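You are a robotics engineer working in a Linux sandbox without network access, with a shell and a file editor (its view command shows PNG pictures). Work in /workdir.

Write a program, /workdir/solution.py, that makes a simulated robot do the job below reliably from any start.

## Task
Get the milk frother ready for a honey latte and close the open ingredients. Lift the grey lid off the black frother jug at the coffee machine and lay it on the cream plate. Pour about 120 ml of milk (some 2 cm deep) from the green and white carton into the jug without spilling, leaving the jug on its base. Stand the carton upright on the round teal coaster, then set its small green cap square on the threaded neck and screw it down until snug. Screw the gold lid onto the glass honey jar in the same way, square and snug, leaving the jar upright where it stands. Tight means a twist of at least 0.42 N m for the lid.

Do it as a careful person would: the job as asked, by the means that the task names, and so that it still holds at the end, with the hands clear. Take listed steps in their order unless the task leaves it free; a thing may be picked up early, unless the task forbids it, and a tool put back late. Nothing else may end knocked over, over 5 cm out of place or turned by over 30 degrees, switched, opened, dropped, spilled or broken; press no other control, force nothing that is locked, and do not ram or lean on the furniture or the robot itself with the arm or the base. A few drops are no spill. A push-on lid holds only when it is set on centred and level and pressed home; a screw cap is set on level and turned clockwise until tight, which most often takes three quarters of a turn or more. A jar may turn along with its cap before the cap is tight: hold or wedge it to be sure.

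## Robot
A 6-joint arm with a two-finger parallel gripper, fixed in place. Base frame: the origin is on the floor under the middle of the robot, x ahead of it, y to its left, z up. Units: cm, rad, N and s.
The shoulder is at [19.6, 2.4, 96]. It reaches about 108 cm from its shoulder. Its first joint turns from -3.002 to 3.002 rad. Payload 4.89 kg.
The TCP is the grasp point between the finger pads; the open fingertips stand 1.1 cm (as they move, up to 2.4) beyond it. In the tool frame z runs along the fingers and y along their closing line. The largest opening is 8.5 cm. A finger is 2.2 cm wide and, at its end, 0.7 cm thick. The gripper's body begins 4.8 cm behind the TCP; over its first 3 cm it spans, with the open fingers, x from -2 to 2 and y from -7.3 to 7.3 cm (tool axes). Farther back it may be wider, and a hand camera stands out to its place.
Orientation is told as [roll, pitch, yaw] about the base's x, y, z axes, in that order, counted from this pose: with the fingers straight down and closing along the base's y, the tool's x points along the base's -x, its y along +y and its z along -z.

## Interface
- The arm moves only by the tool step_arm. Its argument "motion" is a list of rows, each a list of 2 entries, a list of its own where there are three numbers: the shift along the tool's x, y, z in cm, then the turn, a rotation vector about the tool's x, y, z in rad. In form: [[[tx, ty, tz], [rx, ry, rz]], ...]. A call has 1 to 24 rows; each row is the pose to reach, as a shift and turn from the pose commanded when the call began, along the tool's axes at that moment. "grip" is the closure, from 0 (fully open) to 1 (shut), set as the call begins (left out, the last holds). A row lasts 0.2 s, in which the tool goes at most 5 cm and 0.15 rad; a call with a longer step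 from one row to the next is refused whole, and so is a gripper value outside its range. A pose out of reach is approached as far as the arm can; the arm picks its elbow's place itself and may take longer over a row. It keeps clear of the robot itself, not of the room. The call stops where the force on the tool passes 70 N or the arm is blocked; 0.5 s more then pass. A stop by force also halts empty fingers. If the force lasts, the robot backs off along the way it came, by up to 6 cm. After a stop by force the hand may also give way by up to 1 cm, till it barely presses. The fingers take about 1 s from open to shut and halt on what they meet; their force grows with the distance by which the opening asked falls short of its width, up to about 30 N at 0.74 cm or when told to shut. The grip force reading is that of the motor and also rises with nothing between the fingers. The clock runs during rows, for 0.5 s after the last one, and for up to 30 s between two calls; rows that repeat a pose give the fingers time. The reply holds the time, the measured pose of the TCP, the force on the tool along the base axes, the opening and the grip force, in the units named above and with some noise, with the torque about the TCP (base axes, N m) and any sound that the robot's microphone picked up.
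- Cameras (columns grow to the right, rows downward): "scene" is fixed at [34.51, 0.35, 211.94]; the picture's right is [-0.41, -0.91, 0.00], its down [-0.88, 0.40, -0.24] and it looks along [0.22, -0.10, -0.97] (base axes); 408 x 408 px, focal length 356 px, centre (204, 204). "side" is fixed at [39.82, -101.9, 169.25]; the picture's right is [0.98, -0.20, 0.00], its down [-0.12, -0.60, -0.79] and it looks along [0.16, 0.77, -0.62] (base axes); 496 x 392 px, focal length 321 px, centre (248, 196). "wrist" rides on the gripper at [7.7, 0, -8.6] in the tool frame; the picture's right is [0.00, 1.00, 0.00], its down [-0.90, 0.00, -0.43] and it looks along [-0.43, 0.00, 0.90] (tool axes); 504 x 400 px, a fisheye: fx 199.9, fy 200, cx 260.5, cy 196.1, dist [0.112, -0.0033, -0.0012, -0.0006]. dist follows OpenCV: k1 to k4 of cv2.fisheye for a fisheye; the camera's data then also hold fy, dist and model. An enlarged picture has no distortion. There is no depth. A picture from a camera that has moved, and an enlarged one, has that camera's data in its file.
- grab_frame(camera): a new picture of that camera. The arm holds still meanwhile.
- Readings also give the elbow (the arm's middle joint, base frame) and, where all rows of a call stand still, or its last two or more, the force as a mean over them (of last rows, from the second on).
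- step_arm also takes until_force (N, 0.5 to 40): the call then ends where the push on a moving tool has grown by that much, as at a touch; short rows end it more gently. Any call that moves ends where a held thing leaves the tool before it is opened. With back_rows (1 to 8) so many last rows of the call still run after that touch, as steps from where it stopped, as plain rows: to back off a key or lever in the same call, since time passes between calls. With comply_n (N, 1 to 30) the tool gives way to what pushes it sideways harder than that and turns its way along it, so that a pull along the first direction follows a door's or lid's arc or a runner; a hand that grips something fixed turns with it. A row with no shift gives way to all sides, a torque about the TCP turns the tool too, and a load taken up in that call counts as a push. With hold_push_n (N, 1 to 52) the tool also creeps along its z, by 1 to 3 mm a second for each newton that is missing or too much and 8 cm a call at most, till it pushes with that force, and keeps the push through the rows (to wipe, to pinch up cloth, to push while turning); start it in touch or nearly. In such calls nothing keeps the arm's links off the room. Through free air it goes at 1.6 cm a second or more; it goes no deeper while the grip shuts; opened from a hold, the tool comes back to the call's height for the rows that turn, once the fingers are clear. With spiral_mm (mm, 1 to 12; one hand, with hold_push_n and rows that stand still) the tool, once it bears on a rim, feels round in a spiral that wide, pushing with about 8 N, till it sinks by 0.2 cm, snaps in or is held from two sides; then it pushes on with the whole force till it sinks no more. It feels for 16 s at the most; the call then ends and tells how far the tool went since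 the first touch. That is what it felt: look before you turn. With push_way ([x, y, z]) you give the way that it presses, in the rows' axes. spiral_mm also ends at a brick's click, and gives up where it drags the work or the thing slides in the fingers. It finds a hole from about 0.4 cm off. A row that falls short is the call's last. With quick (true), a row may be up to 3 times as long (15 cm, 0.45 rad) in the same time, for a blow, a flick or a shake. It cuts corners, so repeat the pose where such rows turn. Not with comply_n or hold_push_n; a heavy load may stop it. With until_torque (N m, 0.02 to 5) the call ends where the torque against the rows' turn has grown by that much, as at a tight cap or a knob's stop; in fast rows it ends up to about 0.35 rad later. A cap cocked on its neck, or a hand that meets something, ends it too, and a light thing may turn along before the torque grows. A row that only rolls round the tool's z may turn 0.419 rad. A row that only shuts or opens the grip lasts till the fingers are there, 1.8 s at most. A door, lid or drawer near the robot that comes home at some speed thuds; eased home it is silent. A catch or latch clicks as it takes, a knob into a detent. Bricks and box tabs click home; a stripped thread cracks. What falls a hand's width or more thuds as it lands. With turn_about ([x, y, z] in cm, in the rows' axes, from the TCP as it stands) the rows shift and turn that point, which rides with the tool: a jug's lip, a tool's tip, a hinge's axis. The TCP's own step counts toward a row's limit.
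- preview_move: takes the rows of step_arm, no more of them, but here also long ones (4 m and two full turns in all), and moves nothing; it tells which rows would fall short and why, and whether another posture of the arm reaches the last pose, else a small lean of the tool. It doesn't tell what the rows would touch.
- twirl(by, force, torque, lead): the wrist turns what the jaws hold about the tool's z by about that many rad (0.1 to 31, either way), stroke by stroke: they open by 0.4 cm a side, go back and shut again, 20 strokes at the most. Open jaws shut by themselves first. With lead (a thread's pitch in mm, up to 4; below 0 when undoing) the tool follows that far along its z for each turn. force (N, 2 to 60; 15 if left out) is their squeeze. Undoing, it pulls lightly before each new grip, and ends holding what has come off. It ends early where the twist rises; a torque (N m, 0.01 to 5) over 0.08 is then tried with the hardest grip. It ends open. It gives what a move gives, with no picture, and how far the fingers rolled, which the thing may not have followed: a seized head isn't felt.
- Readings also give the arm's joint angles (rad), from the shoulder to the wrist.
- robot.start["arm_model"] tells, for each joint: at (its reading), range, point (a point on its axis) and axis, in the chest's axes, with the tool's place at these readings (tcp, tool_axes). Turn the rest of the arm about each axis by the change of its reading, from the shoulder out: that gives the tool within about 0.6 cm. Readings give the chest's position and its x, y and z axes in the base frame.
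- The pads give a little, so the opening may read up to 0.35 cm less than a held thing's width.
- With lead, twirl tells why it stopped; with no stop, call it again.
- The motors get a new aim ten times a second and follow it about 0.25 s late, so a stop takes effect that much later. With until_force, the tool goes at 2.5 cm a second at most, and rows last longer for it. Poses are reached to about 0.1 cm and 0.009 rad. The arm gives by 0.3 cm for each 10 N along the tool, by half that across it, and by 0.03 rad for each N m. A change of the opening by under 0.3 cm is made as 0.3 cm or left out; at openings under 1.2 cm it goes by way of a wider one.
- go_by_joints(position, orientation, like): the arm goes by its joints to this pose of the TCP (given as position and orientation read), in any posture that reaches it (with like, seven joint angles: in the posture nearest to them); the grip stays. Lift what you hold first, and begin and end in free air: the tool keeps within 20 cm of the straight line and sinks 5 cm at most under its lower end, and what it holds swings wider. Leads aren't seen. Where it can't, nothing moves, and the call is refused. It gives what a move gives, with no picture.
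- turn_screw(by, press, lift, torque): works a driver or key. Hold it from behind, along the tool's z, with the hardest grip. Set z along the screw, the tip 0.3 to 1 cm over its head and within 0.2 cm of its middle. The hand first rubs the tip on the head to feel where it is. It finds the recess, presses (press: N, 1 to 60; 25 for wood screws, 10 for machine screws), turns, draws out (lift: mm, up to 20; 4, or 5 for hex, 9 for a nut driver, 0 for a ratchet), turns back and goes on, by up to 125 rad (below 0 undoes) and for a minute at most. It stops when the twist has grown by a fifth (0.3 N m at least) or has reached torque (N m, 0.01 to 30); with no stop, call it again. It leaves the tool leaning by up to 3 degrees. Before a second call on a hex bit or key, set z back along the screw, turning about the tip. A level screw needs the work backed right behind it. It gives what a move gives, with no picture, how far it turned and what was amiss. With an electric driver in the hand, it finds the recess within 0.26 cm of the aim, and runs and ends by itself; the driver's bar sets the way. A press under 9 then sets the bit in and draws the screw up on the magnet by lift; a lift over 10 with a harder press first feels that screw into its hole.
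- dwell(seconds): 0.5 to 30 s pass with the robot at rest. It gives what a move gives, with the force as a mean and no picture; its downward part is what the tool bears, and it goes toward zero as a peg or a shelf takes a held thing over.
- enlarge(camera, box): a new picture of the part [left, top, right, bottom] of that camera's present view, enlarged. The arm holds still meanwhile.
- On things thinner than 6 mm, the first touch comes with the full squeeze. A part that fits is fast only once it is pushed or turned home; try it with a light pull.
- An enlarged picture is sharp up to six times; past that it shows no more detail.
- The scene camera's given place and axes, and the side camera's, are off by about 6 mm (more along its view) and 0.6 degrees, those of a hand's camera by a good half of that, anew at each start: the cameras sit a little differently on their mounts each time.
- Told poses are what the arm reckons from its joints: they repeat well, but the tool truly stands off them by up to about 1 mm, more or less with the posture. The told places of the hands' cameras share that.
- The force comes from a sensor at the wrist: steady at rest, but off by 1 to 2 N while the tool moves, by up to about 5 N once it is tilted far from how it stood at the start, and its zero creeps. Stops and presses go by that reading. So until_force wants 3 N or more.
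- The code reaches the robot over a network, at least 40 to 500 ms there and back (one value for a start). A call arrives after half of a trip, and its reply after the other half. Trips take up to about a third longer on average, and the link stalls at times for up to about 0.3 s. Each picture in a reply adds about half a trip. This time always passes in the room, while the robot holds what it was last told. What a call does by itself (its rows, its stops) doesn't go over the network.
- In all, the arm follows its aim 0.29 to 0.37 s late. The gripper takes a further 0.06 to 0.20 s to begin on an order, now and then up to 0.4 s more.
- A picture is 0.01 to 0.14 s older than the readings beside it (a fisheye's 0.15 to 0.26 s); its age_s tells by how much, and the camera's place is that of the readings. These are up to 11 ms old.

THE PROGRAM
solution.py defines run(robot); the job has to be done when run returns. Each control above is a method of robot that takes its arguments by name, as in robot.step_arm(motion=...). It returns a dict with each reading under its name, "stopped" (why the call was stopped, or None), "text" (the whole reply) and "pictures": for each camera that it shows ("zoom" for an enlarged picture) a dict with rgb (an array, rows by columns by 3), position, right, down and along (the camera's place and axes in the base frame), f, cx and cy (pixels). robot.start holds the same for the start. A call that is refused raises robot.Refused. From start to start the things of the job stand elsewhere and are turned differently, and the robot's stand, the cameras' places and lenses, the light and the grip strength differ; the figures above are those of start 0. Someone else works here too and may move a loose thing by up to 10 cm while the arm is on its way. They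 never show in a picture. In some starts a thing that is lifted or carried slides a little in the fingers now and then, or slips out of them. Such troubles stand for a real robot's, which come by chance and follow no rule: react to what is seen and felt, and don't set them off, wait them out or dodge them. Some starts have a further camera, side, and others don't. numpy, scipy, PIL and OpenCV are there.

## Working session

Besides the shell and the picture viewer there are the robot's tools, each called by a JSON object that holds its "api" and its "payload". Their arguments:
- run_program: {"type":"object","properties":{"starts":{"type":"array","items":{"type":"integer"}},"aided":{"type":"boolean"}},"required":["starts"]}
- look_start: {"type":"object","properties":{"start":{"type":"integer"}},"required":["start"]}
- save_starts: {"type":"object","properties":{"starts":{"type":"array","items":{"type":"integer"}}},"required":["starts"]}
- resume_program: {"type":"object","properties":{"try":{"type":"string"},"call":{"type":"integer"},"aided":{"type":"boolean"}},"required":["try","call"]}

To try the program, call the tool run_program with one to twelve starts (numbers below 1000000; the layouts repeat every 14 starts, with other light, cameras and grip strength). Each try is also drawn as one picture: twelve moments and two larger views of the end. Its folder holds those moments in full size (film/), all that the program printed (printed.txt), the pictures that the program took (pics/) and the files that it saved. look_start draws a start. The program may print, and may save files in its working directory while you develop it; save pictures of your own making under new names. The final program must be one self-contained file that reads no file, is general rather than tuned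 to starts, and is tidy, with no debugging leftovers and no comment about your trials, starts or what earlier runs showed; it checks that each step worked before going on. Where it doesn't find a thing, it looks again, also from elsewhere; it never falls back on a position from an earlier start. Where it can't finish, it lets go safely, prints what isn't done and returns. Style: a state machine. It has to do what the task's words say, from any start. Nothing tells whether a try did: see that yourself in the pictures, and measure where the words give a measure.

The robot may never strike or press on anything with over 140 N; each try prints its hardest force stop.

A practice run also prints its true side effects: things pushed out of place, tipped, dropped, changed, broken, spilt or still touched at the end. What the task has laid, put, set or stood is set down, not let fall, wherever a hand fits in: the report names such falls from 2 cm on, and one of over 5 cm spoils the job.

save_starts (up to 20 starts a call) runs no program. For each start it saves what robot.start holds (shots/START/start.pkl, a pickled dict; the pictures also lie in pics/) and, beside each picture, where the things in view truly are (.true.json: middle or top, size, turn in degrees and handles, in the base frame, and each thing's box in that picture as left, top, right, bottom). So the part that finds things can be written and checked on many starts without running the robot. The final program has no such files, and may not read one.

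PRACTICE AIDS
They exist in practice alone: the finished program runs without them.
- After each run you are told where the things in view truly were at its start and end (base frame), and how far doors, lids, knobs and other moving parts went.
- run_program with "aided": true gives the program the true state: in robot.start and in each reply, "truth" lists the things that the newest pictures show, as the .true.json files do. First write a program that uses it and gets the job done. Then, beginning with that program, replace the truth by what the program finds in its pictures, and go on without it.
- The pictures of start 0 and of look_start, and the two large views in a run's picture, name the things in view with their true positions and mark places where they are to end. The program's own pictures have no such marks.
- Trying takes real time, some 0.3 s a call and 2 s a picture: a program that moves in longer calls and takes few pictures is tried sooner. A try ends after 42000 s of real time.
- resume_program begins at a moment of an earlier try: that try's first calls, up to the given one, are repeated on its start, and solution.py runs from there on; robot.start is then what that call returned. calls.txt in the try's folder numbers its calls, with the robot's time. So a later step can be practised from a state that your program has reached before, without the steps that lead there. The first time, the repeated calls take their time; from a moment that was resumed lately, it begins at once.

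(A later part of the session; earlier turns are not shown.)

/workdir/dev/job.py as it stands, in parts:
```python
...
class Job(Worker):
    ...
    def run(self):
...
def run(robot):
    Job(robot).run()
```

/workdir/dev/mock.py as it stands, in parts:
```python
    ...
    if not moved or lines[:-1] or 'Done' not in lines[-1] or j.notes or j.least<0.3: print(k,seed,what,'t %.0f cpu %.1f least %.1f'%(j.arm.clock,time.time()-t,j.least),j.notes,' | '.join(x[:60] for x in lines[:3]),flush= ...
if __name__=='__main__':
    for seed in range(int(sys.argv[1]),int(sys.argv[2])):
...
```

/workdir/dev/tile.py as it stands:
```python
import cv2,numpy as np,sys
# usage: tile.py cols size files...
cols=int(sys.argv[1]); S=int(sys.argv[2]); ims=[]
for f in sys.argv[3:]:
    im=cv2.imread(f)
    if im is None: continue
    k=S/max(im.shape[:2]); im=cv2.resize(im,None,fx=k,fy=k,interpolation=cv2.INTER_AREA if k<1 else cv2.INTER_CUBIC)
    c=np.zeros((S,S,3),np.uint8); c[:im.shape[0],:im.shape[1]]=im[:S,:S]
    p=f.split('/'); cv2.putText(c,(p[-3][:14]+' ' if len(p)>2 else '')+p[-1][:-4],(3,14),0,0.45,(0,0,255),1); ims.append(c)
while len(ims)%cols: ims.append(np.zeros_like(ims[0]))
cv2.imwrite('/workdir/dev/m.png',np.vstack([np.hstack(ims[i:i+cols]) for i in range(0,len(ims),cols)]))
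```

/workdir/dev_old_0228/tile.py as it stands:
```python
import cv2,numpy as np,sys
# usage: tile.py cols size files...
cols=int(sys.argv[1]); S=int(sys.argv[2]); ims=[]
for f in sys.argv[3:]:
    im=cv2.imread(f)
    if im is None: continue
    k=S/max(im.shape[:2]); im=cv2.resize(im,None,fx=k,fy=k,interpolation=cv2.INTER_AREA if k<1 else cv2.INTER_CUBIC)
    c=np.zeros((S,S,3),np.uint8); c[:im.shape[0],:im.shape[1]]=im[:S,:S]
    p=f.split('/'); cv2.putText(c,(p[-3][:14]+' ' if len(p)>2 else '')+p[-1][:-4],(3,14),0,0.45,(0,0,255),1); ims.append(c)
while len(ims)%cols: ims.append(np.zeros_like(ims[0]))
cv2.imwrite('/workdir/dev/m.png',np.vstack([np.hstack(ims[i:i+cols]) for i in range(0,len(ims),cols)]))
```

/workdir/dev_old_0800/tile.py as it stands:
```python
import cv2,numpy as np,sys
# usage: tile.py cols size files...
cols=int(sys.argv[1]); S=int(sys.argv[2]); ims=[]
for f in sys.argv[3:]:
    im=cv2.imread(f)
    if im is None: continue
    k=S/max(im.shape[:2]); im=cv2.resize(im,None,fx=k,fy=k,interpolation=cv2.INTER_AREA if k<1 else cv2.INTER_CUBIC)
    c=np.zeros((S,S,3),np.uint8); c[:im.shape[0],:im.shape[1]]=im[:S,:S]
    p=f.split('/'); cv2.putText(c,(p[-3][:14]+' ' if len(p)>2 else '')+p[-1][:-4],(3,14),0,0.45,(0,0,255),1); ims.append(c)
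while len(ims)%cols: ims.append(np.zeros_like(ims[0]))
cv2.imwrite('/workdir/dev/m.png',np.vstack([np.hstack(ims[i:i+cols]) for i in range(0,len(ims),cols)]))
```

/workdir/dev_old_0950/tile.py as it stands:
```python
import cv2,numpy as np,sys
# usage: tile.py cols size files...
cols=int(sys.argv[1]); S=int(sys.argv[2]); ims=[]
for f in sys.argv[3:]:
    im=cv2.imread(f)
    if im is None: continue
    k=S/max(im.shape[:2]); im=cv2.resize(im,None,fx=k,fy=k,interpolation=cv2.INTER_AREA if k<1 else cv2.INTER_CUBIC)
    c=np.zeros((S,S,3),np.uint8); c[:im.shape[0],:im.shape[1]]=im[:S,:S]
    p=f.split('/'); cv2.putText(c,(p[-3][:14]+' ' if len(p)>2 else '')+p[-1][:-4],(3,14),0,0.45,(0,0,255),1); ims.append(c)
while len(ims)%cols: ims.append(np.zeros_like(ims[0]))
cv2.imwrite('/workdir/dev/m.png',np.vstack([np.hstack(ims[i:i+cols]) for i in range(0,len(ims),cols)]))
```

View /workdir/dev/m.png

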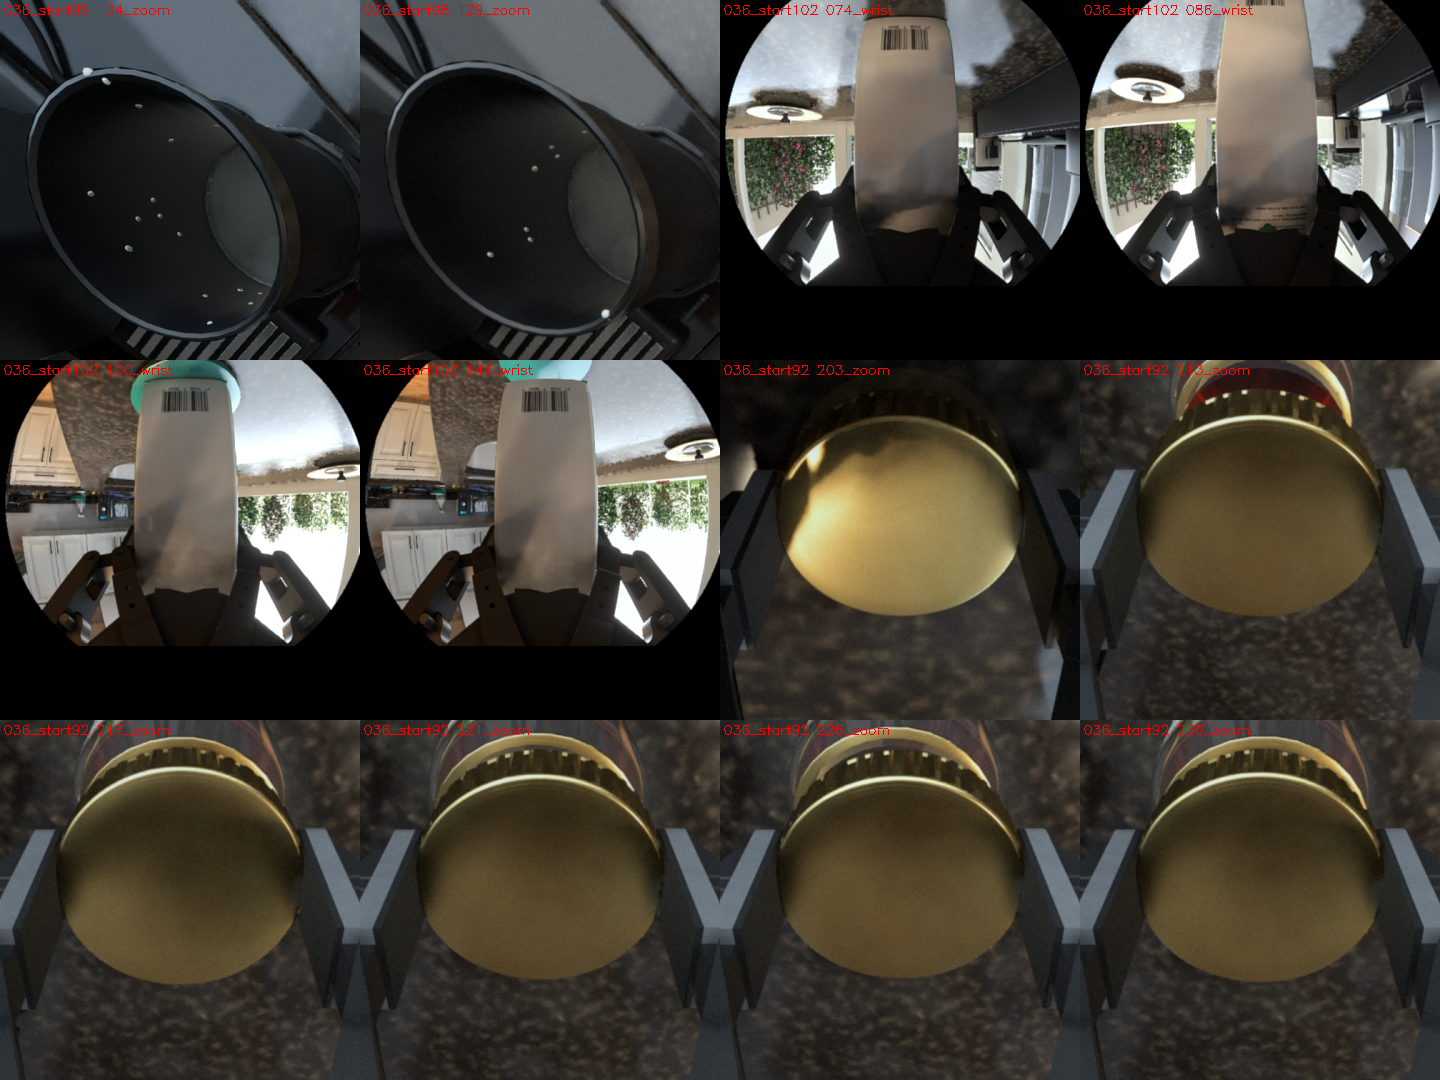

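{"api": "run_program", "payload": {"starts": [103,104,105,106,107,108,109,110,111,112,113,114]}}

```text
start 103: the program ran to its end; ended at 365 s after 205 calls; force stops 0; side effects: none; picture: runs/037_start103/film.png
truly, at the start (base frame, cm): frother lid middle [77.0, 24.2, 118.0], turned 0.0 degrees; side plate middle [82.7, -41.9, 92.6], turned -126.0 degrees; milk carton middle [65.5, -21.8, 103.1], turned -19.0 degrees; frother jug middle [77.0, 24.2, 110.5], turned 0.0 degrees; coaster middle [43.3, -61.4, 91.9], turned -6.0 degrees; preserve jar middle [65.6, 1.9, 96.4], turned 131.0 degrees
truly, at the end (base frame, cm): frother lid middle [82.6, -42.0, 93.8], turned -28.0 degrees; side plate middle [82.7, -41.9, 92.6], turned -126.0 degrees; milk carton middle [42.9, -61.5, 103.9], turned -72.0 degrees; frother jug middle [77.0, 24.2, 110.5], turned 0.0 degrees; coaster middle [43.3, -61.4, 91.9], turned -6.0 degrees; preserve jar middle [65.5, 1.8, 96.4], turned 118.0 degrees; lid middle [65.5, 1.8, 100.9], turned -138.0 degrees
truly, parts that move: coffee machine lid turns from 0 (shut) to 80 (open) degrees: -0 at the start, -0 to -0 on the way, -0 at the end; brew button slides from 0 (shut) to 2 (open) mm: -0 at the start, -0 to -0 on the way, -0 at the end; cup size dial turns from -50 (shut) to 50 (open) degrees: -0 at the start, -0 to -0 on the way, 0 at the end; pod drawer slides from 0 (shut) to 240 (open) mm: 0.1 at the start, 0.1 to 0.1 on the way, 0.1 at the end; wash program dial turns from -90 (shut) to 45 (open) degrees: -90 at the start, -90 to -90 on the way, -90 at the end; frother button slides from 0 (shut) to 2 (open) mm: -0 at the start, -0 to -0 on the way, -0 at the end; dishwasher cancel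 button slides from 0 (shut) to 2 (open) mm: -0 at the start, -0 to -0 on the way, -0 at the end; coffee corner top drawer slides from 0 (shut) to 420 (open) mm: 0 at the start, 0 to 0 on the way, 0 at the end
Done. The jug holds 116 ml, and the gold lid took 0.56 N m.

start 104: the program ran to its end; ended at 461 s after 258 calls; force stops 0; side effects: none; picture: runs/037_start104/film.png
truly, at the start (base frame, cm): frother lid middle [72.0, 19.2, 118.0], turned 0.0 degrees; side plate middle [75.0, -33.9, 92.6], turned 64.0 degrees; milk carton middle [49.7, -9.4, 103.1], turned 24.0 degrees; frother jug middle [72.0, 19.2, 110.5], turned 0.0 degrees; coaster middle [37.9, -50.7, 91.9], turned 177.0 degrees; preserve jar middle [73.0, -12.4, 96.4], turned 67.0 degrees
truly, at the end (base frame, cm): frother lid middle [74.9, -33.9, 93.8], turned -44.0 degrees; side plate middle [75.0, -33.9, 92.6], turned 64.0 degrees; milk carton middle [37.9, -50.4, 103.9], turned -60.0 degrees; frother jug middle [72.0, 19.2, 110.5], turned 0.0 degrees; coaster middle [37.9, -50.7, 91.9], turned 177.0 degrees; preserve jar middle [72.8, -12.5, 96.4], turned 64.0 degrees; lid middle [37.9, -50.4, 115.4], turned 113.0 degrees; lid middle [72.8, -12.5, 100.9], turned -35.0 degrees
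truly, parts that move: coffee machine lid turns from 0 (shut) to 80 (open) degrees: -0 at the start, -0 to -0 on the way, -0 at the end; brew button slides from 0 (shut) to 2 (open) mm: -0 at the start, -0 to -0 on the way, -0 at the end; cup size dial turns from -50 (shut) to 50 (open) degrees: -0 at the start, -0 to -0 on the way, 0 at the end; pod drawer slides from 0 (shut) to 240 (open) mm: 0.1 at the start, 0.1 to 0.1 on the way, 0.1 at the end; wash program dial turns from -90 (shut) to 45 (open) degrees: -90 at the start, -90 to -90 on the way, -90 at the end; frother button slides from 0 (shut) to 2 (open) mm: -0 at the start, -0 to -0 on the way, -0 at the end; coffee corner top drawer slides from 0 (shut) to 420 (open) mm: 0 at the start, 0 to 0 on the way, 0 at the end; dishwasher start button slides from 0 (shut) to 2 (open) mm: -0 at the start, -0 to -0 on the way, -0 at the end
stand_carton: the carton found no footing where it should
Done. The jug holds 114 ml, and the gold lid took 0.49 N m.

start 105: the program ran to its end; ended at 548 s after 317 calls; force stops 0; side effects: none; picture: runs/037_start105/film.png
truly, at the start (base frame, cm): frother lid middle [77.0, 24.2, 118.0], turned 0.0 degrees; side plate middle [89.9, -33.6, 92.6], turned 52.0 degrees; milk carton middle [46.3, -10.9, 103.1], turned -126.0 degrees; frother jug middle [77.0, 24.2, 110.5], turned 0.0 degrees; coaster middle [47.4, -41.3, 91.9], turned 168.0 degrees; preserve jar middle [62.9, -19.6, 96.4], turned -128.0 degrees; flower pitcher middle [57.9, 40.2, 164.8], turned -25.0 degrees
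truly, at the end (base frame, cm): frother lid middle [89.8, -33.7, 93.8], turned -55.0 degrees; side plate middle [89.9, -33.6, 92.6], turned 52.0 degrees; milk carton middle [47.2, -41.3, 103.9], turned 132.0 degrees; frother jug middle [77.0, 24.2, 110.5], turned 0.0 degrees; coaster middle [47.4, -41.3, 91.9], turned 167.0 degrees; preserve jar middle [62.9, -19.6, 96.4], turned -133.0 degrees; lid middle [47.2, -41.3, 115.4], turned 122.0 degrees; lid middle [62.9, -19.6, 100.9], turned -61.0 degrees
truly, parts that move: coffee machine lid turns from 0 (shut) to 80 (open) degrees: -0 at the start, -0 to -0 on the way, -0 at the end; cup size dial turns from -50 (shut) to 50 (open) degrees: -0 at the start, -0 to -0 on the way, 0 at the end; wash program dial turns from -90 (shut) to 45 (open) degrees: -90 at the start, -90 to -90 on the way, -90 at the end; brew button slides from 0 (shut) to 2 (open) mm: -0 at the start, -0 to -0 on the way, -0 at the end; pod drawer slides from 0 (shut) to 240 (open) mm: 0.1 at the start, 0.1 to 0.1 on the way, 0.1 at the end; dishwasher start button slides from 0 (shut) to 2 (open) mm: -0 at the start, -0 to -0 on the way, -0 at the end; dishwasher cancel button slides from 0 (shut) to 2 (open) mm: -0 at the start, -0 to -0 on the way, -0 at the end; frother button slides from 0 (shut) to 2 (open) mm: -0 at the start, -0 to -0 on the way, -0 at the end
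Done. The jug holds 106 ml, and the gold lid took 0.56 N m.

start 106: the program ran to its end; ended at 489 s after 254 calls; force stops 0; side effects: none; picture: runs/037_start106/film.png
truly, at the start (base frame, cm): frother lid middle [72.0, 19.2, 118.0], turned 0.0 degrees; side plate middle [85.5, -33.0, 92.6], turned 153.0 degrees; milk carton middle [48.0, -16.3, 103.1], turned -110.0 degrees; frother jug middle [72.0, 19.2, 110.5], turned 0.0 degrees; coaster middle [45.6, -60.1, 91.9], turned 172.0 degrees; preserve jar middle [73.9, -4.8, 96.4], turned 107.0 degrees
truly, at the end (base frame, cm): frother lid middle [85.4, -33.1, 93.8], turned -31.0 degrees; side plate middle [85.5, -33.0, 92.6], turned 153.0 degrees; milk carton middle [45.2, -59.7, 103.9], turned 120.0 degrees; frother jug middle [72.0, 19.2, 110.5], turned 0.0 degrees; coaster middle [45.6, -60.1, 91.9], turned 172.0 degrees; preserve jar middle [73.9, -4.9, 96.4], turned 102.0 degrees; lid middle [73.9, -4.9, 100.9], turned -39.0 degrees
truly, parts that move: coffee machine lid turns from 0 (shut) to 80 (open) degrees: -0 at the start, -0 to -0 on the way, -0 at the end; brew button slides from 0 (shut) to 2 (open) mm: -0 at the start, -0 to -0 on the way, -0 at the end; cup size dial turns from -50 (shut) to 50 (open) degrees: -0 at the start, -0 to -0 on the way, 0 at the end; wash program dial turns from -90 (shut) to 45 (open) degrees: -90 at the start, -90 to -90 on the way, -90 at the end; pod drawer slides from 0 (shut) to 240 (open) mm: 0.1 at the start, 0.1 to 0.1 on the way, 0.1 at the end; dishwasher cancel button slides from 0 (shut) to 2 (open) mm: -0 at the start, -0 to -0 on the way, -0 at the end; frother button slides from 0 (shut) to 2 (open) mm: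 -0 at the start, -0 to -0 on the way, -0 at the end; coffee corner top drawer slides from 0 (shut) to 420 (open) mm: 0 at the start, 0 to 0 on the way, 0 at the end
Done. The jug holds 111 ml, and the gold lid took 0.57 N m.

start 107: the program ran to its end; ended at 406 s after 208 calls; force stops 0; side effects: none; picture: runs/037_start107/film.png
truly, at the start (base frame, cm): frother lid middle [72.0, 19.2, 118.0], turned 0.0 degrees; side plate middle [85.0, -38.1, 92.6], turned 43.0 degrees; milk carton middle [58.3, -15.9, 103.1], turned -106.0 degrees; frother jug middle [72.0, 19.2, 110.5], turned 0.0 degrees; coaster middle [45.3, -41.8, 91.9], turned -23.0 degrees; preserve jar middle [61.9, 3.4, 96.4], turned 85.0 degrees
truly, at the end (base frame, cm): frother lid middle [85.0, -38.1, 93.8], turned -47.0 degrees; side plate middle [85.0, -38.1, 92.6], turned 43.0 degrees; milk carton middle [45.2, -41.6, 103.9], turned -142.0 degrees; frother jug middle [72.0, 19.2, 110.5], turned 0.0 degrees; coaster middle [45.3, -41.8, 91.9], turned -23.0 degrees; preserve jar middle [61.6, 3.4, 96.4], turned 82.0 degrees; lid middle [45.2, -41.6, 115.4], turned -99.0 degrees; lid middle [61.6, 3.4, 100.9], turned -60.0 degrees
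truly, parts that move: coffee machine lid turns from 0 (shut) to 80 (open) degrees: -0 at the start, -0 to -0 on the way, -0 at the end; brew button slides from 0 (shut) to 2 (open) mm: -0 at the start, -0 to -0 on the way, -0 at the end; cup size dial turns from -50 (shut) to 50 (open) degrees: -0 at the start, -0 to -0 on the way, 0 at the end; pod drawer slides from 0 (shut) to 240 (open) mm: 0.1 at the start, 0.1 to 0.2 on the way, 0.2 at the end; frother button slides from 0 (shut) to 2 (open) mm: -0 at the start, -0 to -0 on the way, -0 at the end; wash program dial turns from -90 (shut) to 45 (open) degrees: -90 at the start, -90 to -90 on the way, -90 at the end; coffee corner top drawer slides from 0 (shut) to 420 (open) mm: 0 at the start, 0 to 0 on the way, 0 at the end
Done. The jug holds 122 ml, and the gold lid took 0.56 N m.

start 108: the program ran to its end; ended at 374 s after 201 calls; force stops 0; side effects: none; picture: runs/037_start108/film.png
truly, at the start (base frame, cm): frother lid middle [67.0, 19.2, 118.0], turned 0.0 degrees; side plate middle [69.3, -34.2, 92.6], turned 16.0 degrees; milk carton middle [38.5, -21.4, 103.1], turned 18.0 degrees; frother jug middle [67.0, 19.2, 110.5], turned 0.0 degrees; coaster middle [37.5, -58.7, 91.9], turned -6.0 degrees; preserve jar middle [79.0, -16.4, 96.4], turned 94.0 degrees
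truly, at the end (base frame, cm): frother lid middle [69.3, -34.1, 93.8], turned -12.0 degrees; side plate middle [69.3, -34.2, 92.6], turned 16.0 degrees; milk carton middle [37.7, -58.7, 103.9], turned 24.0 degrees; frother jug middle [67.0, 19.2, 110.5], turned 0.0 degrees; coaster middle [37.5, -58.7, 91.9], turned -6.0 degrees; preserve jar middle [78.9, -16.5, 96.4], turned 88.0 degrees
truly, parts that move: coffee machine lid turns from 0 (shut) to 80 (open) degrees: -0 at the start, -0 to -0 on the way, -0 at the end; brew button slides from 0 (shut) to 2 (open) mm: -0 at the start, -0 to -0 on the way, -0 at the end; cup size dial turns from -50 (shut) to 50 (open) degrees: -0 at the start, -0 to -0 on the way, 0 at the end; pod drawer slides from 0 (shut) to 240 (open) mm: 0.1 at the start, 0.1 to 0.1 on the way, 0.1 at the end; frother button slides from 0 (shut) to 2 (open) mm: -0 at the start, -0 to -0 on the way, -0 at the end; wash program dial turns from -90 (shut) to 45 (open) degrees: -90 at the start, -90 to -90 on the way, -90 at the end; coffee corner top drawer slides from 0 (shut) to 420 (open) mm: 0 at the start, 0 to 0 on the way, 0 at the end
Done. The jug holds 107 ml, and the gold lid took 0.53 N m.

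start 109: the program ran to its end; ended at 350 s after 209 calls; force stops 0; side effects: none; picture: runs/037_start109/film.png
truly, at the start (base frame, cm): frother lid middle [72.0, 24.2, 118.0], turned 0.0 degrees; side plate middle [84.9, -35.7, 92.6], turned -30.0 degrees; milk carton middle [77.6, -16.6, 103.1], turned -127.0 degrees; frother jug middle [72.0, 24.2, 110.5], turned 0.0 degrees; coaster middle [52.4, -44.1, 91.9], turned 154.0 degrees; preserve jar middle [61.7, 1.9, 96.4], turned 35.0 degrees
truly, at the end (base frame, cm): frother lid middle [84.8, -35.8, 93.8], turned -56.0 degrees; side plate middle [84.9, -35.7, 92.6], turned -30.0 degrees; milk carton middle [52.0, -44.2, 103.9], turned 130.0 degrees; frother jug middle [72.0, 24.2, 110.5], turned 0.0 degrees; coaster middle [52.4, -44.1, 91.9], turned 153.0 degrees; preserve jar middle [61.7, 1.7, 96.4], turned 29.0 degrees; lid middle [52.0, -44.2, 115.4], turned -38.0 degrees; lid middle [61.7, 1.7, 100.9], turned -40.0 degrees
truly, parts that move: coffee machine lid turns from 0 (shut) to 80 (open) degrees: -0 at the start, -0 to -0 on the way, -0 at the end; brew button slides from 0 (shut) to 2 (open) mm: -0 at the start, -0 to -0 on the way, -0 at the end; cup size dial turns from -50 (shut) to 50 (open) degrees: -0 at the start, -0 to -0 on the way, 0 at the end; pod drawer slides from 0 (shut) to 240 (open) mm: 0.1 at the start, 0.1 to 0.1 on the way, 0.1 at the end; wash program dial turns from -90 (shut) to 45 (open) degrees: -90 at the start, -90 to -90 on the way, -90 at the end; dishwasher cancel button slides from 0 (shut) to 2 (open) mm: -0 at the start, -0 to -0 on the way, -0 at the end; frother button slides from 0 (shut) to 2 (open) mm: -0 at the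 start, -0 to -0 on the way, -0 at the end; coffee corner top drawer slides from 0 (shut) to 420 (open) mm: 0 at the start, 0 to 0 on the way, 0 at the end
Done. The jug holds 118 ml, and the gold lid took 0.55 N m.

start 110: the program ran to its end; ended at 378 s after 208 calls; force stops 0; side effects: none; picture: runs/037_start110/film.png
truly, at the start (base frame, cm): frother lid middle [67.0, 19.2, 118.0], turned 0.0 degrees; side plate middle [69.1, -47.2, 92.6], turned 14.0 degrees; milk carton middle [56.2, 3.9, 103.1], turned -34.0 degrees; frother jug middle [67.0, 19.2, 110.5], turned 0.0 degrees; coaster middle [37.0, -48.4, 91.9], turned -122.0 degrees; preserve jar middle [76.6, -9.7, 96.4], turned -156.0 degrees; coffee machine lid middle [68.1, 32.8, 128.4], turned to -0.0 degrees (shut 0.0, open 80.0); flower pitcher middle [47.9, 35.2, 164.8], turned -25.0 degrees; coffee machine plug middle [63.5, 41.7, 123.5], turned 0.0 degrees; milk frother base middle [67.0, 19.2, 102.0], turned -90.0 degrees; cup size dial middle [79.5, 32.9, 127.2], turned to -0.0 degrees (shut -50.0, open 50.0)
truly, at the end (base frame, cm): frother lid middle [69.1, -47.1, 93.8], turned -66.0 degrees; side plate middle [69.1, -47.2, 92.6], turned 14.0 degrees; milk carton middle [37.3, -48.0, 103.9], turned -149.0 degrees; frother jug middle [67.0, 19.2, 110.5], turned 0.0 degrees; coaster middle [37.0, -48.4, 91.9], turned -123.0 degrees; preserve jar middle [76.5, -9.8, 96.4], turned -164.0 degrees; lid middle [37.3, -48.0, 115.4], turned -40.0 degrees; lid middle [76.5, -9.8, 100.9], turned -40.0 degrees
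truly, parts that move: coffee machine lid turns from 0 (shut) to 80 (open) degrees: -0 at the start, -0 to -0 on the way, -0 at the end; cup size dial turns from -50 (shut) to 50 (open) degrees: -0 at the start, -0 to -0 on the way, 0 at the end; brew button slides from 0 (shut) to 2 (open) mm: -0 at the start, -0 to -0 on the way, -0 at the end; pod drawer slides from 0 (shut) to 240 (open) mm: 0.1 at the start, 0.1 to 0.2 on the way, 0.2 at the end; frother button slides from 0 (shut) to 2 (open) mm: -0 at the start, -0 to -0 on the way, -0 at the end; wash program dial turns from -90 (shut) to 45 (open) degrees: -90 at the start, -90 to -90 on the way, -90 at the end; coffee corner top drawer slides from 0 (shut) to 420 (open) mm: 0 at the start, 0 to 0 on the way, 0 at the end
Done. The jug holds 136 ml, and the gold lid took 0.59 N m.

start 111: the program ran to its end; ended at 419 s after 231 calls; force stops 0; side effects: none; picture: runs/037_start111/film.png
truly, at the start (base frame, cm): frother lid middle [72.0, 19.2, 118.0], turned 0.0 degrees; side plate middle [77.9, -44.8, 92.6], turned 44.0 degrees; milk carton middle [39.3, -31.3, 103.1], turned 3.0 degrees; frother jug middle [72.0, 19.2, 110.5], turned 0.0 degrees; coaster middle [43.8, -59.2, 91.9], turned -53.0 degrees; preserve jar middle [59.6, -7.8, 96.4], turned -144.0 degrees
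truly, at the end (base frame, cm): frother lid middle [77.9, -44.9, 93.8], turned -142.0 degrees; side plate middle [77.9, -44.8, 92.6], turned 45.0 degrees; milk carton middle [43.7, -59.0, 103.9], turned 118.0 degrees; frother jug middle [72.0, 19.2, 110.5], turned 0.0 degrees; coaster middle [43.8, -59.2, 91.9], turned -53.0 degrees; preserve jar middle [59.7, -8.0, 96.4], turned -155.0 degrees; lid middle [59.7, -8.0, 100.9], turned -52.0 degrees
truly, parts that move: coffee machine lid turns from 0 (shut) to 80 (open) degrees: -0 at the start, -0 to -0 on the way, -0 at the end; brew button slides from 0 (shut) to 2 (open) mm: -0 at the start, -0 to -0 on the way, -0 at the end; cup size dial turns from -50 (shut) to 50 (open) degrees: -0 at the start, -0 to -0 on the way, 0 at the end; pod drawer slides from 0 (shut) to 240 (open) mm: 0.1 at the start, 0.1 to 0.2 on the way, 0.2 at the end; wash program dial turns from -90 (shut) to 45 (open) degrees: -90 at the start, -90 to -90 on the way, -90 at the end; frother button slides from 0 (shut) to 2 (open) mm: -0 at the start, -0 to -0 on the way, -0 at the end; dishwasher cancel button slides from 0 (shut) to 2 (open) mm: -0 at the start, -0 to -0 on the way, -0 at the end; dishwasher start button slides from 0 (shut) to 2 (open) mm: -0 at the start, -0 to -0 on the way, -0 at the end
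Done. The jug holds 111 ml, and the gold lid took 0.55 N m.

start 112: the program ran to its end; ended at 426 s after 208 calls; force stops 0; side effects: none; picture: runs/037_start112/film.png
truly, at the start (base frame, cm): frother lid middle [72.0, 19.2, 118.0], turned 0.0 degrees; side plate middle [82.9, -35.3, 92.6], turned 76.0 degrees; milk carton middle [56.1, -22.1, 103.1], turned 87.0 degrees; frother jug middle [72.0, 19.2, 110.5], turned 0.0 degrees; coaster middle [44.7, -56.6, 91.9], turned 118.0 degrees; preserve jar middle [80.0, -14.9, 96.4], turned -137.0 degrees; coffee machine lid middle [73.1, 32.8, 128.4], turned to -0.0 degrees (shut 0.0, open 80.0)
truly, at the end (base frame, cm): frother lid middle [82.8, -35.2, 93.8], turned -9.0 degrees; side plate middle [82.9, -35.3, 92.6], turned 76.0 degrees; milk carton middle [44.6, -56.6, 103.9], turned 32.0 degrees; frother jug middle [72.0, 19.2, 110.5], turned 0.0 degrees; coaster middle [44.7, -56.6, 91.9], turned 117.0 degrees; preserve jar middle [79.9, -14.9, 96.4], turned -140.0 degrees; lid middle [44.6, -56.6, 115.4], turned -44.0 degrees
truly, parts that move: coffee machine lid turns from 0 (shut) to 80 (open) degrees: -0 at the start, -0 to -0 on the way, -0 at the end; brew button slides from 0 (shut) to 2 (open) mm: -0 at the start, -0 to -0 on the way, -0 at the end; cup size dial turns from -50 (shut) to 50 (open) degrees: -0 at the start, -0 to -0 on the way, 0 at the end; pod drawer slides from 0 (shut) to 240 (open) mm: 0.1 at the start, 0.1 to 0.1 on the way, 0.1 at the end; frother button slides from 0 (shut) to 2 (open) mm: -0 at the start, -0 to -0 on the way, -0 at the end; dishwasher cancel button slides from 0 (shut) to 2 (open) mm: -0 at the start, -0 to -0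 on the way, -0 at the end; dishwasher start button slides from 0 (shut) to 2 (open) mm: -0 at the start, -0 to -0 on the way, -0 at the end; coffee corner top drawer slides from 0 (shut) to 420 (open) mm: 0 at the start, 0 to 0 on the way, 0 at the end
Done. The jug holds 119 ml, and the gold lid took 0.56 N m.

start 113: the program ran to its end; ended at 338 s after 204 calls; force stops 0; side effects: none; picture: runs/037_start113/film.png
truly, at the start (base frame, cm): frother lid middle [72.0, 19.2, 118.0], turned 0.0 degrees; side plate middle [88.0, -35.2, 92.6], turned 109.0 degrees; milk carton middle [51.4, -15.5, 103.1], turned 113.0 degrees; frother jug middle [72.0, 19.2, 110.5], turned 0.0 degrees; coaster middle [43.3, -44.0, 91.9], turned 111.0 degrees; preserve jar middle [70.2, -13.4, 96.4], turned -123.0 degrees
truly, at the end (base frame, cm): frother lid middle [88.0, -35.0, 93.8], turned -52.0 degrees; side plate middle [88.0, -35.2, 92.6], turned 109.0 degrees; milk carton middle [43.2, -43.7, 103.9], turned 36.0 degrees; frother jug middle [72.0, 19.2, 110.5], turned 0.0 degrees; coaster middle [43.3, -44.0, 91.9], turned 110.0 degrees; preserve jar middle [70.1, -13.4, 96.4], turned -129.0 degrees; lid middle [43.2, -43.7, 115.4], turned -69.0 degrees; lid middle [70.1, -13.4, 100.9], turned -44.0 degrees
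truly, parts that move: coffee machine lid turns from 0 (shut) to 80 (open) degrees: -0 at the start, -0 to -0 on the way, -0 at the end; brew button slides from 0 (shut) to 2 (open) mm: -0 at the start, -0 to -0 on the way, -0 at the end; cup size dial turns from -50 (shut) to 50 (open) degrees: -0 at the start, -0 to -0 on the way, 0 at the end; pod drawer slides from 0 (shut) to 240 (open) mm: 0.1 at the start, 0.1 to 0.1 on the way, 0.1 at the end; frother button slides from 0 (shut) to 2 (open) mm: -0 at the start, -0 to -0 on the way, -0 at the end; dishwasher start button slides from 0 (shut) to 2 (open) mm: -0 at the start, -0 to -0 on the way, -0 at the end; coffee corner top drawer slides from 0 (shut) to 420 (open) mm: 0 at the start, 0 to 0 on the way, 0 at the end
Done. The jug holds 111 ml, and the gold lid took 0.53 N m.

start 114: the program ran to its end; ended at 426 s after 210 calls; force stops 0; side effects: none; picture: runs/037_start114/film.png
truly, at the start (base frame, cm): frother lid middle [67.0, 19.2, 118.0], turned 0.0 degrees; side plate middle [71.5, -45.6, 92.6], turned 20.0 degrees; milk carton middle [57.6, -25.4, 103.1], turned -173.0 degrees; frother jug middle [67.0, 19.2, 110.5], turned 0.0 degrees; coaster middle [40.9, -55.6, 91.9], turned 88.0 degrees; preserve jar middle [81.8, -3.4, 96.4], turned -148.0 degrees
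truly, at the end (base frame, cm): frother lid middle [71.5, -45.6, 93.8], turned -31.0 degrees; side plate middle [71.5, -45.6, 92.6], turned 20.0 degrees; milk carton middle [41.1, -55.4, 103.9], turned 119.0 degrees; frother jug middle [67.0, 19.2, 110.5], turned 0.0 degrees; coaster middle [40.9, -55.6, 91.9], turned 88.0 degrees; preserve jar middle [81.6, -3.6, 96.4], turned -157.0 degrees; lid middle [41.1, -55.4, 115.4], turned -41.0 degrees
truly, parts that move: coffee machine lid turns from 0 (shut) to 80 (open) degrees: -0 at the start, -0 to -0 on the way, -0 at the end; brew button slides from 0 (shut) to 2 (open) mm: -0 at the start, -0 to -0 on the way, -0 at the end; cup size dial turns from -50 (shut) to 50 (open) degrees: -0 at the start, -0 to -0 on the way, 0 at the end; pod drawer slides from 0 (shut) to 240 (open) mm: 0.1 at the start, 0.1 to 0.2 on the way, 0.2 at the end; frother button slides from 0 (shut) to 2 (open) mm: -0 at the start, -0 to -0 on the way, -0 at the end
Done. The jug holds 129 ml, and the gold lid took 0.54 N m.
```

```bash
cd /workdir; for s in 104 105 106 111; do echo == $s; awk '{printf "%s:%s ", $1, substr($4,1,1)} END{print ""}' runs/037_start$s/calls.txt | sed 's/[0-9]*:s /./g' | cut -c1-1100; done
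python3 - <<'E'
import cv2,glob,numpy as np
ims=[]
for s in range(103,115):
    im=cv2.imread(glob.glob(f'/workdir/runs/037_start{s}/film/11_*.png')[0]); h,w=im.shape[:2]; im=cv2.resize(im[:,(w-h)//2:(w+h)//2],(330,330),interpolation=cv2.INTER_AREA)
    cv2.putText(im,str(s),(3,16),0,0.6,(0,0,255),2); ims.append(im)
cv2.imwrite('/workdir/dev/ends2.png',np.vstack([np.hstack(ims[i:i+4]) for i in (0,4,8)]))
E
```

```text
== 104
.2:g .4:g .6:g .8:g .10:g 11:e .13:e .15:e .17:e ...21:g 22:e ...26:e ..29:g 30:e .32:e ....37:g 38:e ..41:g 42:e 43:e .........53:g ....58:g .........68:g 69:g .71:g 72:e .74:g .....80:g .82:g 83:e .85:g ....90:g .92:g 93:e ..96:g 97:e 98:e .........108:g ....113:g .........123:g ..126:g .128:g ........137:g .139:g 140:e .142:g ....147:g .149:g 150:e .152:g 153:e 154:e ..157:g 158:e 159:e ....164:g 165:e .167:e ..170:e ....175:e ..178:g 179:e ..182:e .184:e ...188:e .................206:g 207:e .209:e ..212:e ....217:e ..220:g 221:e ..224:e .226:e ...230:e ................247:g 248:e ..........
== 105
.2:g .4:g .6:g .8:g .10:g 11:e .13:e .15:e .17:e ...21:g 22:e ...26:e ..29:g 30:e .32:e ....37:g 38:e ..41:g 42:e 43:e ..........54:g ....59:g .........69:g 70:g ..73:g 74:e .76:g ......83:g .85:g 86:e ..89:g 90:e 91:e .........101:g ....106:g .........116:g ..119:g .121:g .....127:g ..130:g 131:e .133:g ....138:g .140:g 141:e .143:g 144:e 145:e ..148:g 149:e 150:e ....155:g 156:e 157:e ..........168:g ....173:g .........183:g ..186:g .188:g ....193:g ..196:g 197:e .199:g ....204:g .206:g 207:e .209:g 210:e 211:e ..214:g 215:e 216:e ..219:g 220:e .222:e ..225:e ...229:g 230:e ..233:e .235:e ...239:e ....244:e .................262:g 263:e .265:e ..268:e ....273:e ..276:g 277:e ..280:e .282:e ...286:e .................304:g 305:e ............
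== 106
.2:g .4:g .6:g .8:g .10:g 11:e .13:e .15:e .17:e ...21:g 22:e ...26:e ..29:g 30:e .32:e ....37:g 38:e ..41:g 42:e 43:e ..........54:g ....59:g .........69:g 70:g ..73:g 74:e .76:g ....81:g .83:g 84:e ..87:g 88:e 89:e .........99:g ....104:g .........114:g ..117:g .119:g ......126:g ..129:g 130:e .132:g ....137:g .139:g 140:e .142:g 143:e 144:e ..147:g 148:e 149:e ....154:g 155:e .157:e ..160:e ....165:e ..168:g 169:e ..172:e .174:e ...178:e .................196:g 197:e .199:e ..202:e ....207:e ..210:g 211:e ..214:e .216:e ...220:e ....225:e ................242:g 243:e ...........
== 111
.2:g .4:g .6:g .8:g .10:g 11:e .13:e .15:e .17:e ...21:g 22:e ...26:e ...30:g 31:e .33:e ....38:g 39:e ..42:g 43:e 44:e .........54:g ......61:g .........71:g ..74:g .76:g ..........87:g ..90:g 91:e .93:g ....98:g .100:g 101:e .103:g 104:e 105:e ..108:g 109:e 110:e ....115:g 116:e .118:e ..121:e ....126:e ..129:g 130:e ..133:e .135:e ...139:e ...143:e ...147:e ...151:e ..................170:g 171:e .173:e ..176:e ....181:e ..184:g 185:e ..188:e .190:e ...194:e ....199:e ..................218:g 219:e ............
```

View /workdir/dev/ends2.png

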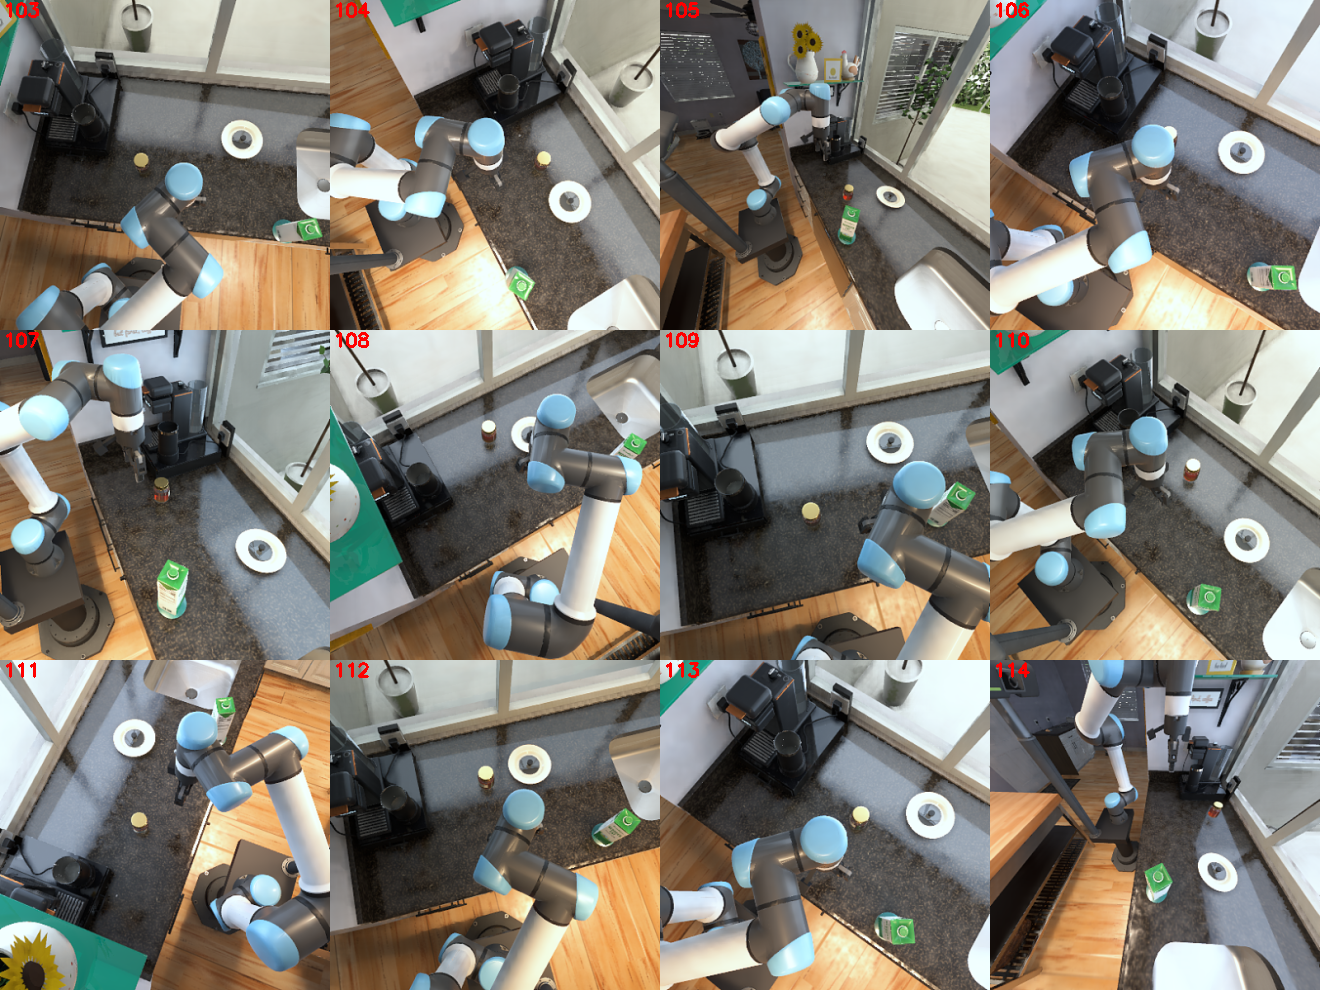

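```bash
cd /workdir; cat > dev/t48.py <<'E'
import glob,os,subprocess
def pics(s): return sorted(f for f in glob.glob(f'/workdir/runs/037_start{s}/pics/*.png') if not os.path.basename(f).startswith('000'))
def bycall(s,c):
    calls=[int(l.split()[0]) for l in open(f'/workdir/runs/037_start{s}/calls.txt') if 'grab' in l or 'enlarge' in l]
    return pics(s)[calls.index(c)]
def jug(s):
    L=[l.split() for l in open(f'/workdir/runs/037_start{s}/calls.txt')]
    c=[int(L[i][0]) for i in range(1,len(L)) if L[i][3]=='enlarge' and L[i-1][3]=='enlarge']
    return bycall(s,c[-1])
if __name__=='__main__':
    files=[bycall(104,c) for c in (58,68,80,85)]+[bycall(105,59),bycall(105,69),bycall(106,59),bycall(106,69)]+[bycall(105,150),jug(105),jug(108),jug(110)]
    subprocess.run(['python3','dev/tile.py','4','330']+files)
E
python3 dev/t48.py
```

```text
(no output)
```

View /workdir/dev/m.png

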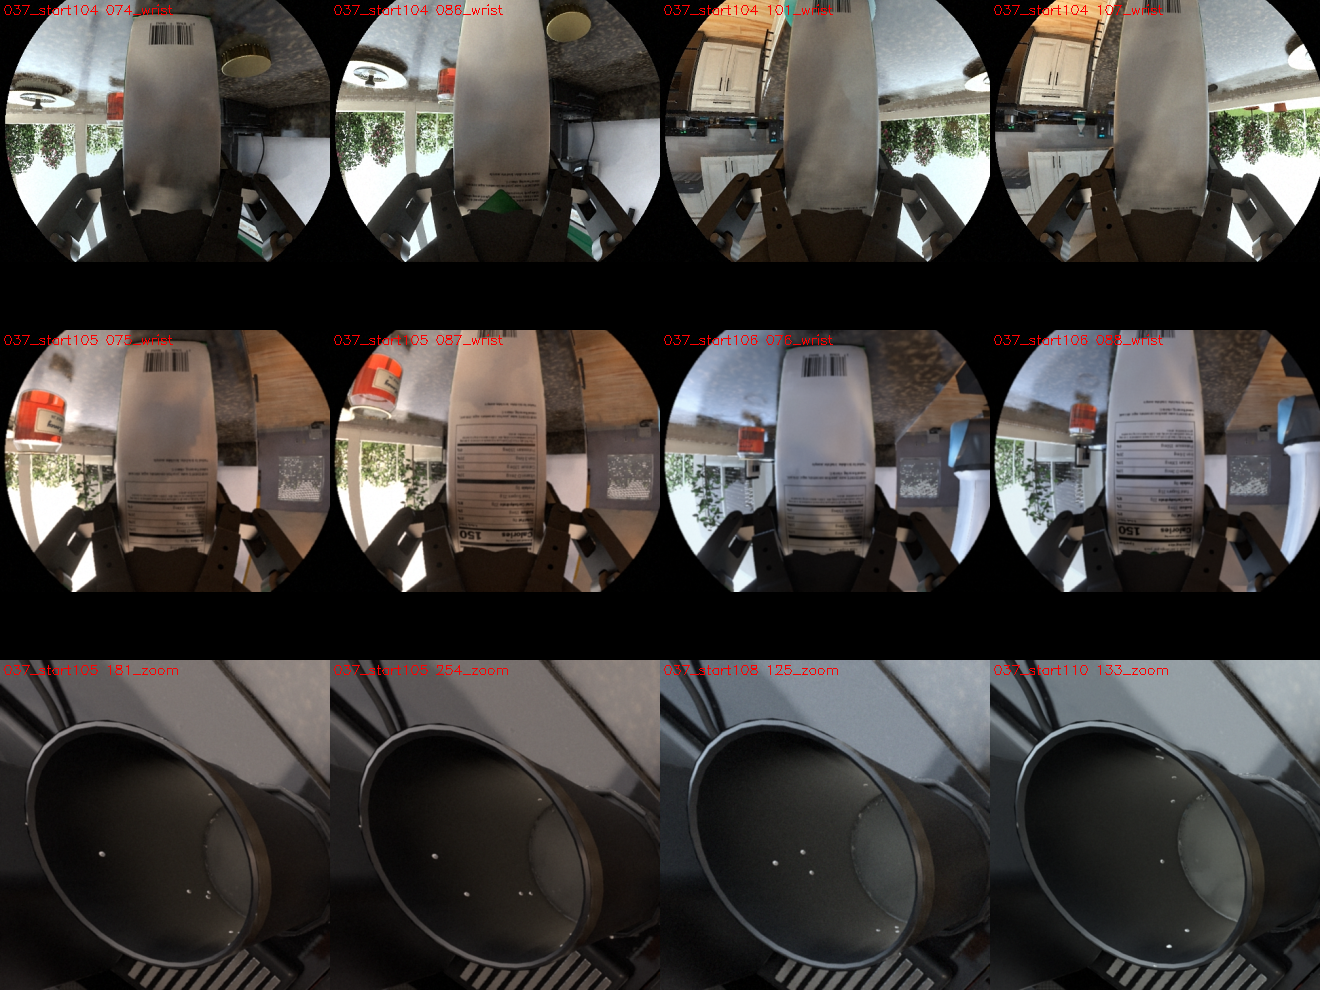

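```bash
cd /workdir; cmp solution.py runs/037_start114/solution.py && cmp solution.py runs/036_start91/solution.py && echo "identical to the tested file"; wc -l solution.py; awk 'length>120' solution.py | wc -l; grep -nE "truth|pickle|open\(|debug|TODO|start [0-9]|print\(" solution.py; tail -4 solution.py
```

```text
identical to the tested file
1616 solution.py
0
1170:                print(f"{state.__name__}: {trouble}")
1173:        print("Not done: " + "; ".join(missing) + "." if missing else "Done.",


def run(robot):
    Job(robot).run()
```

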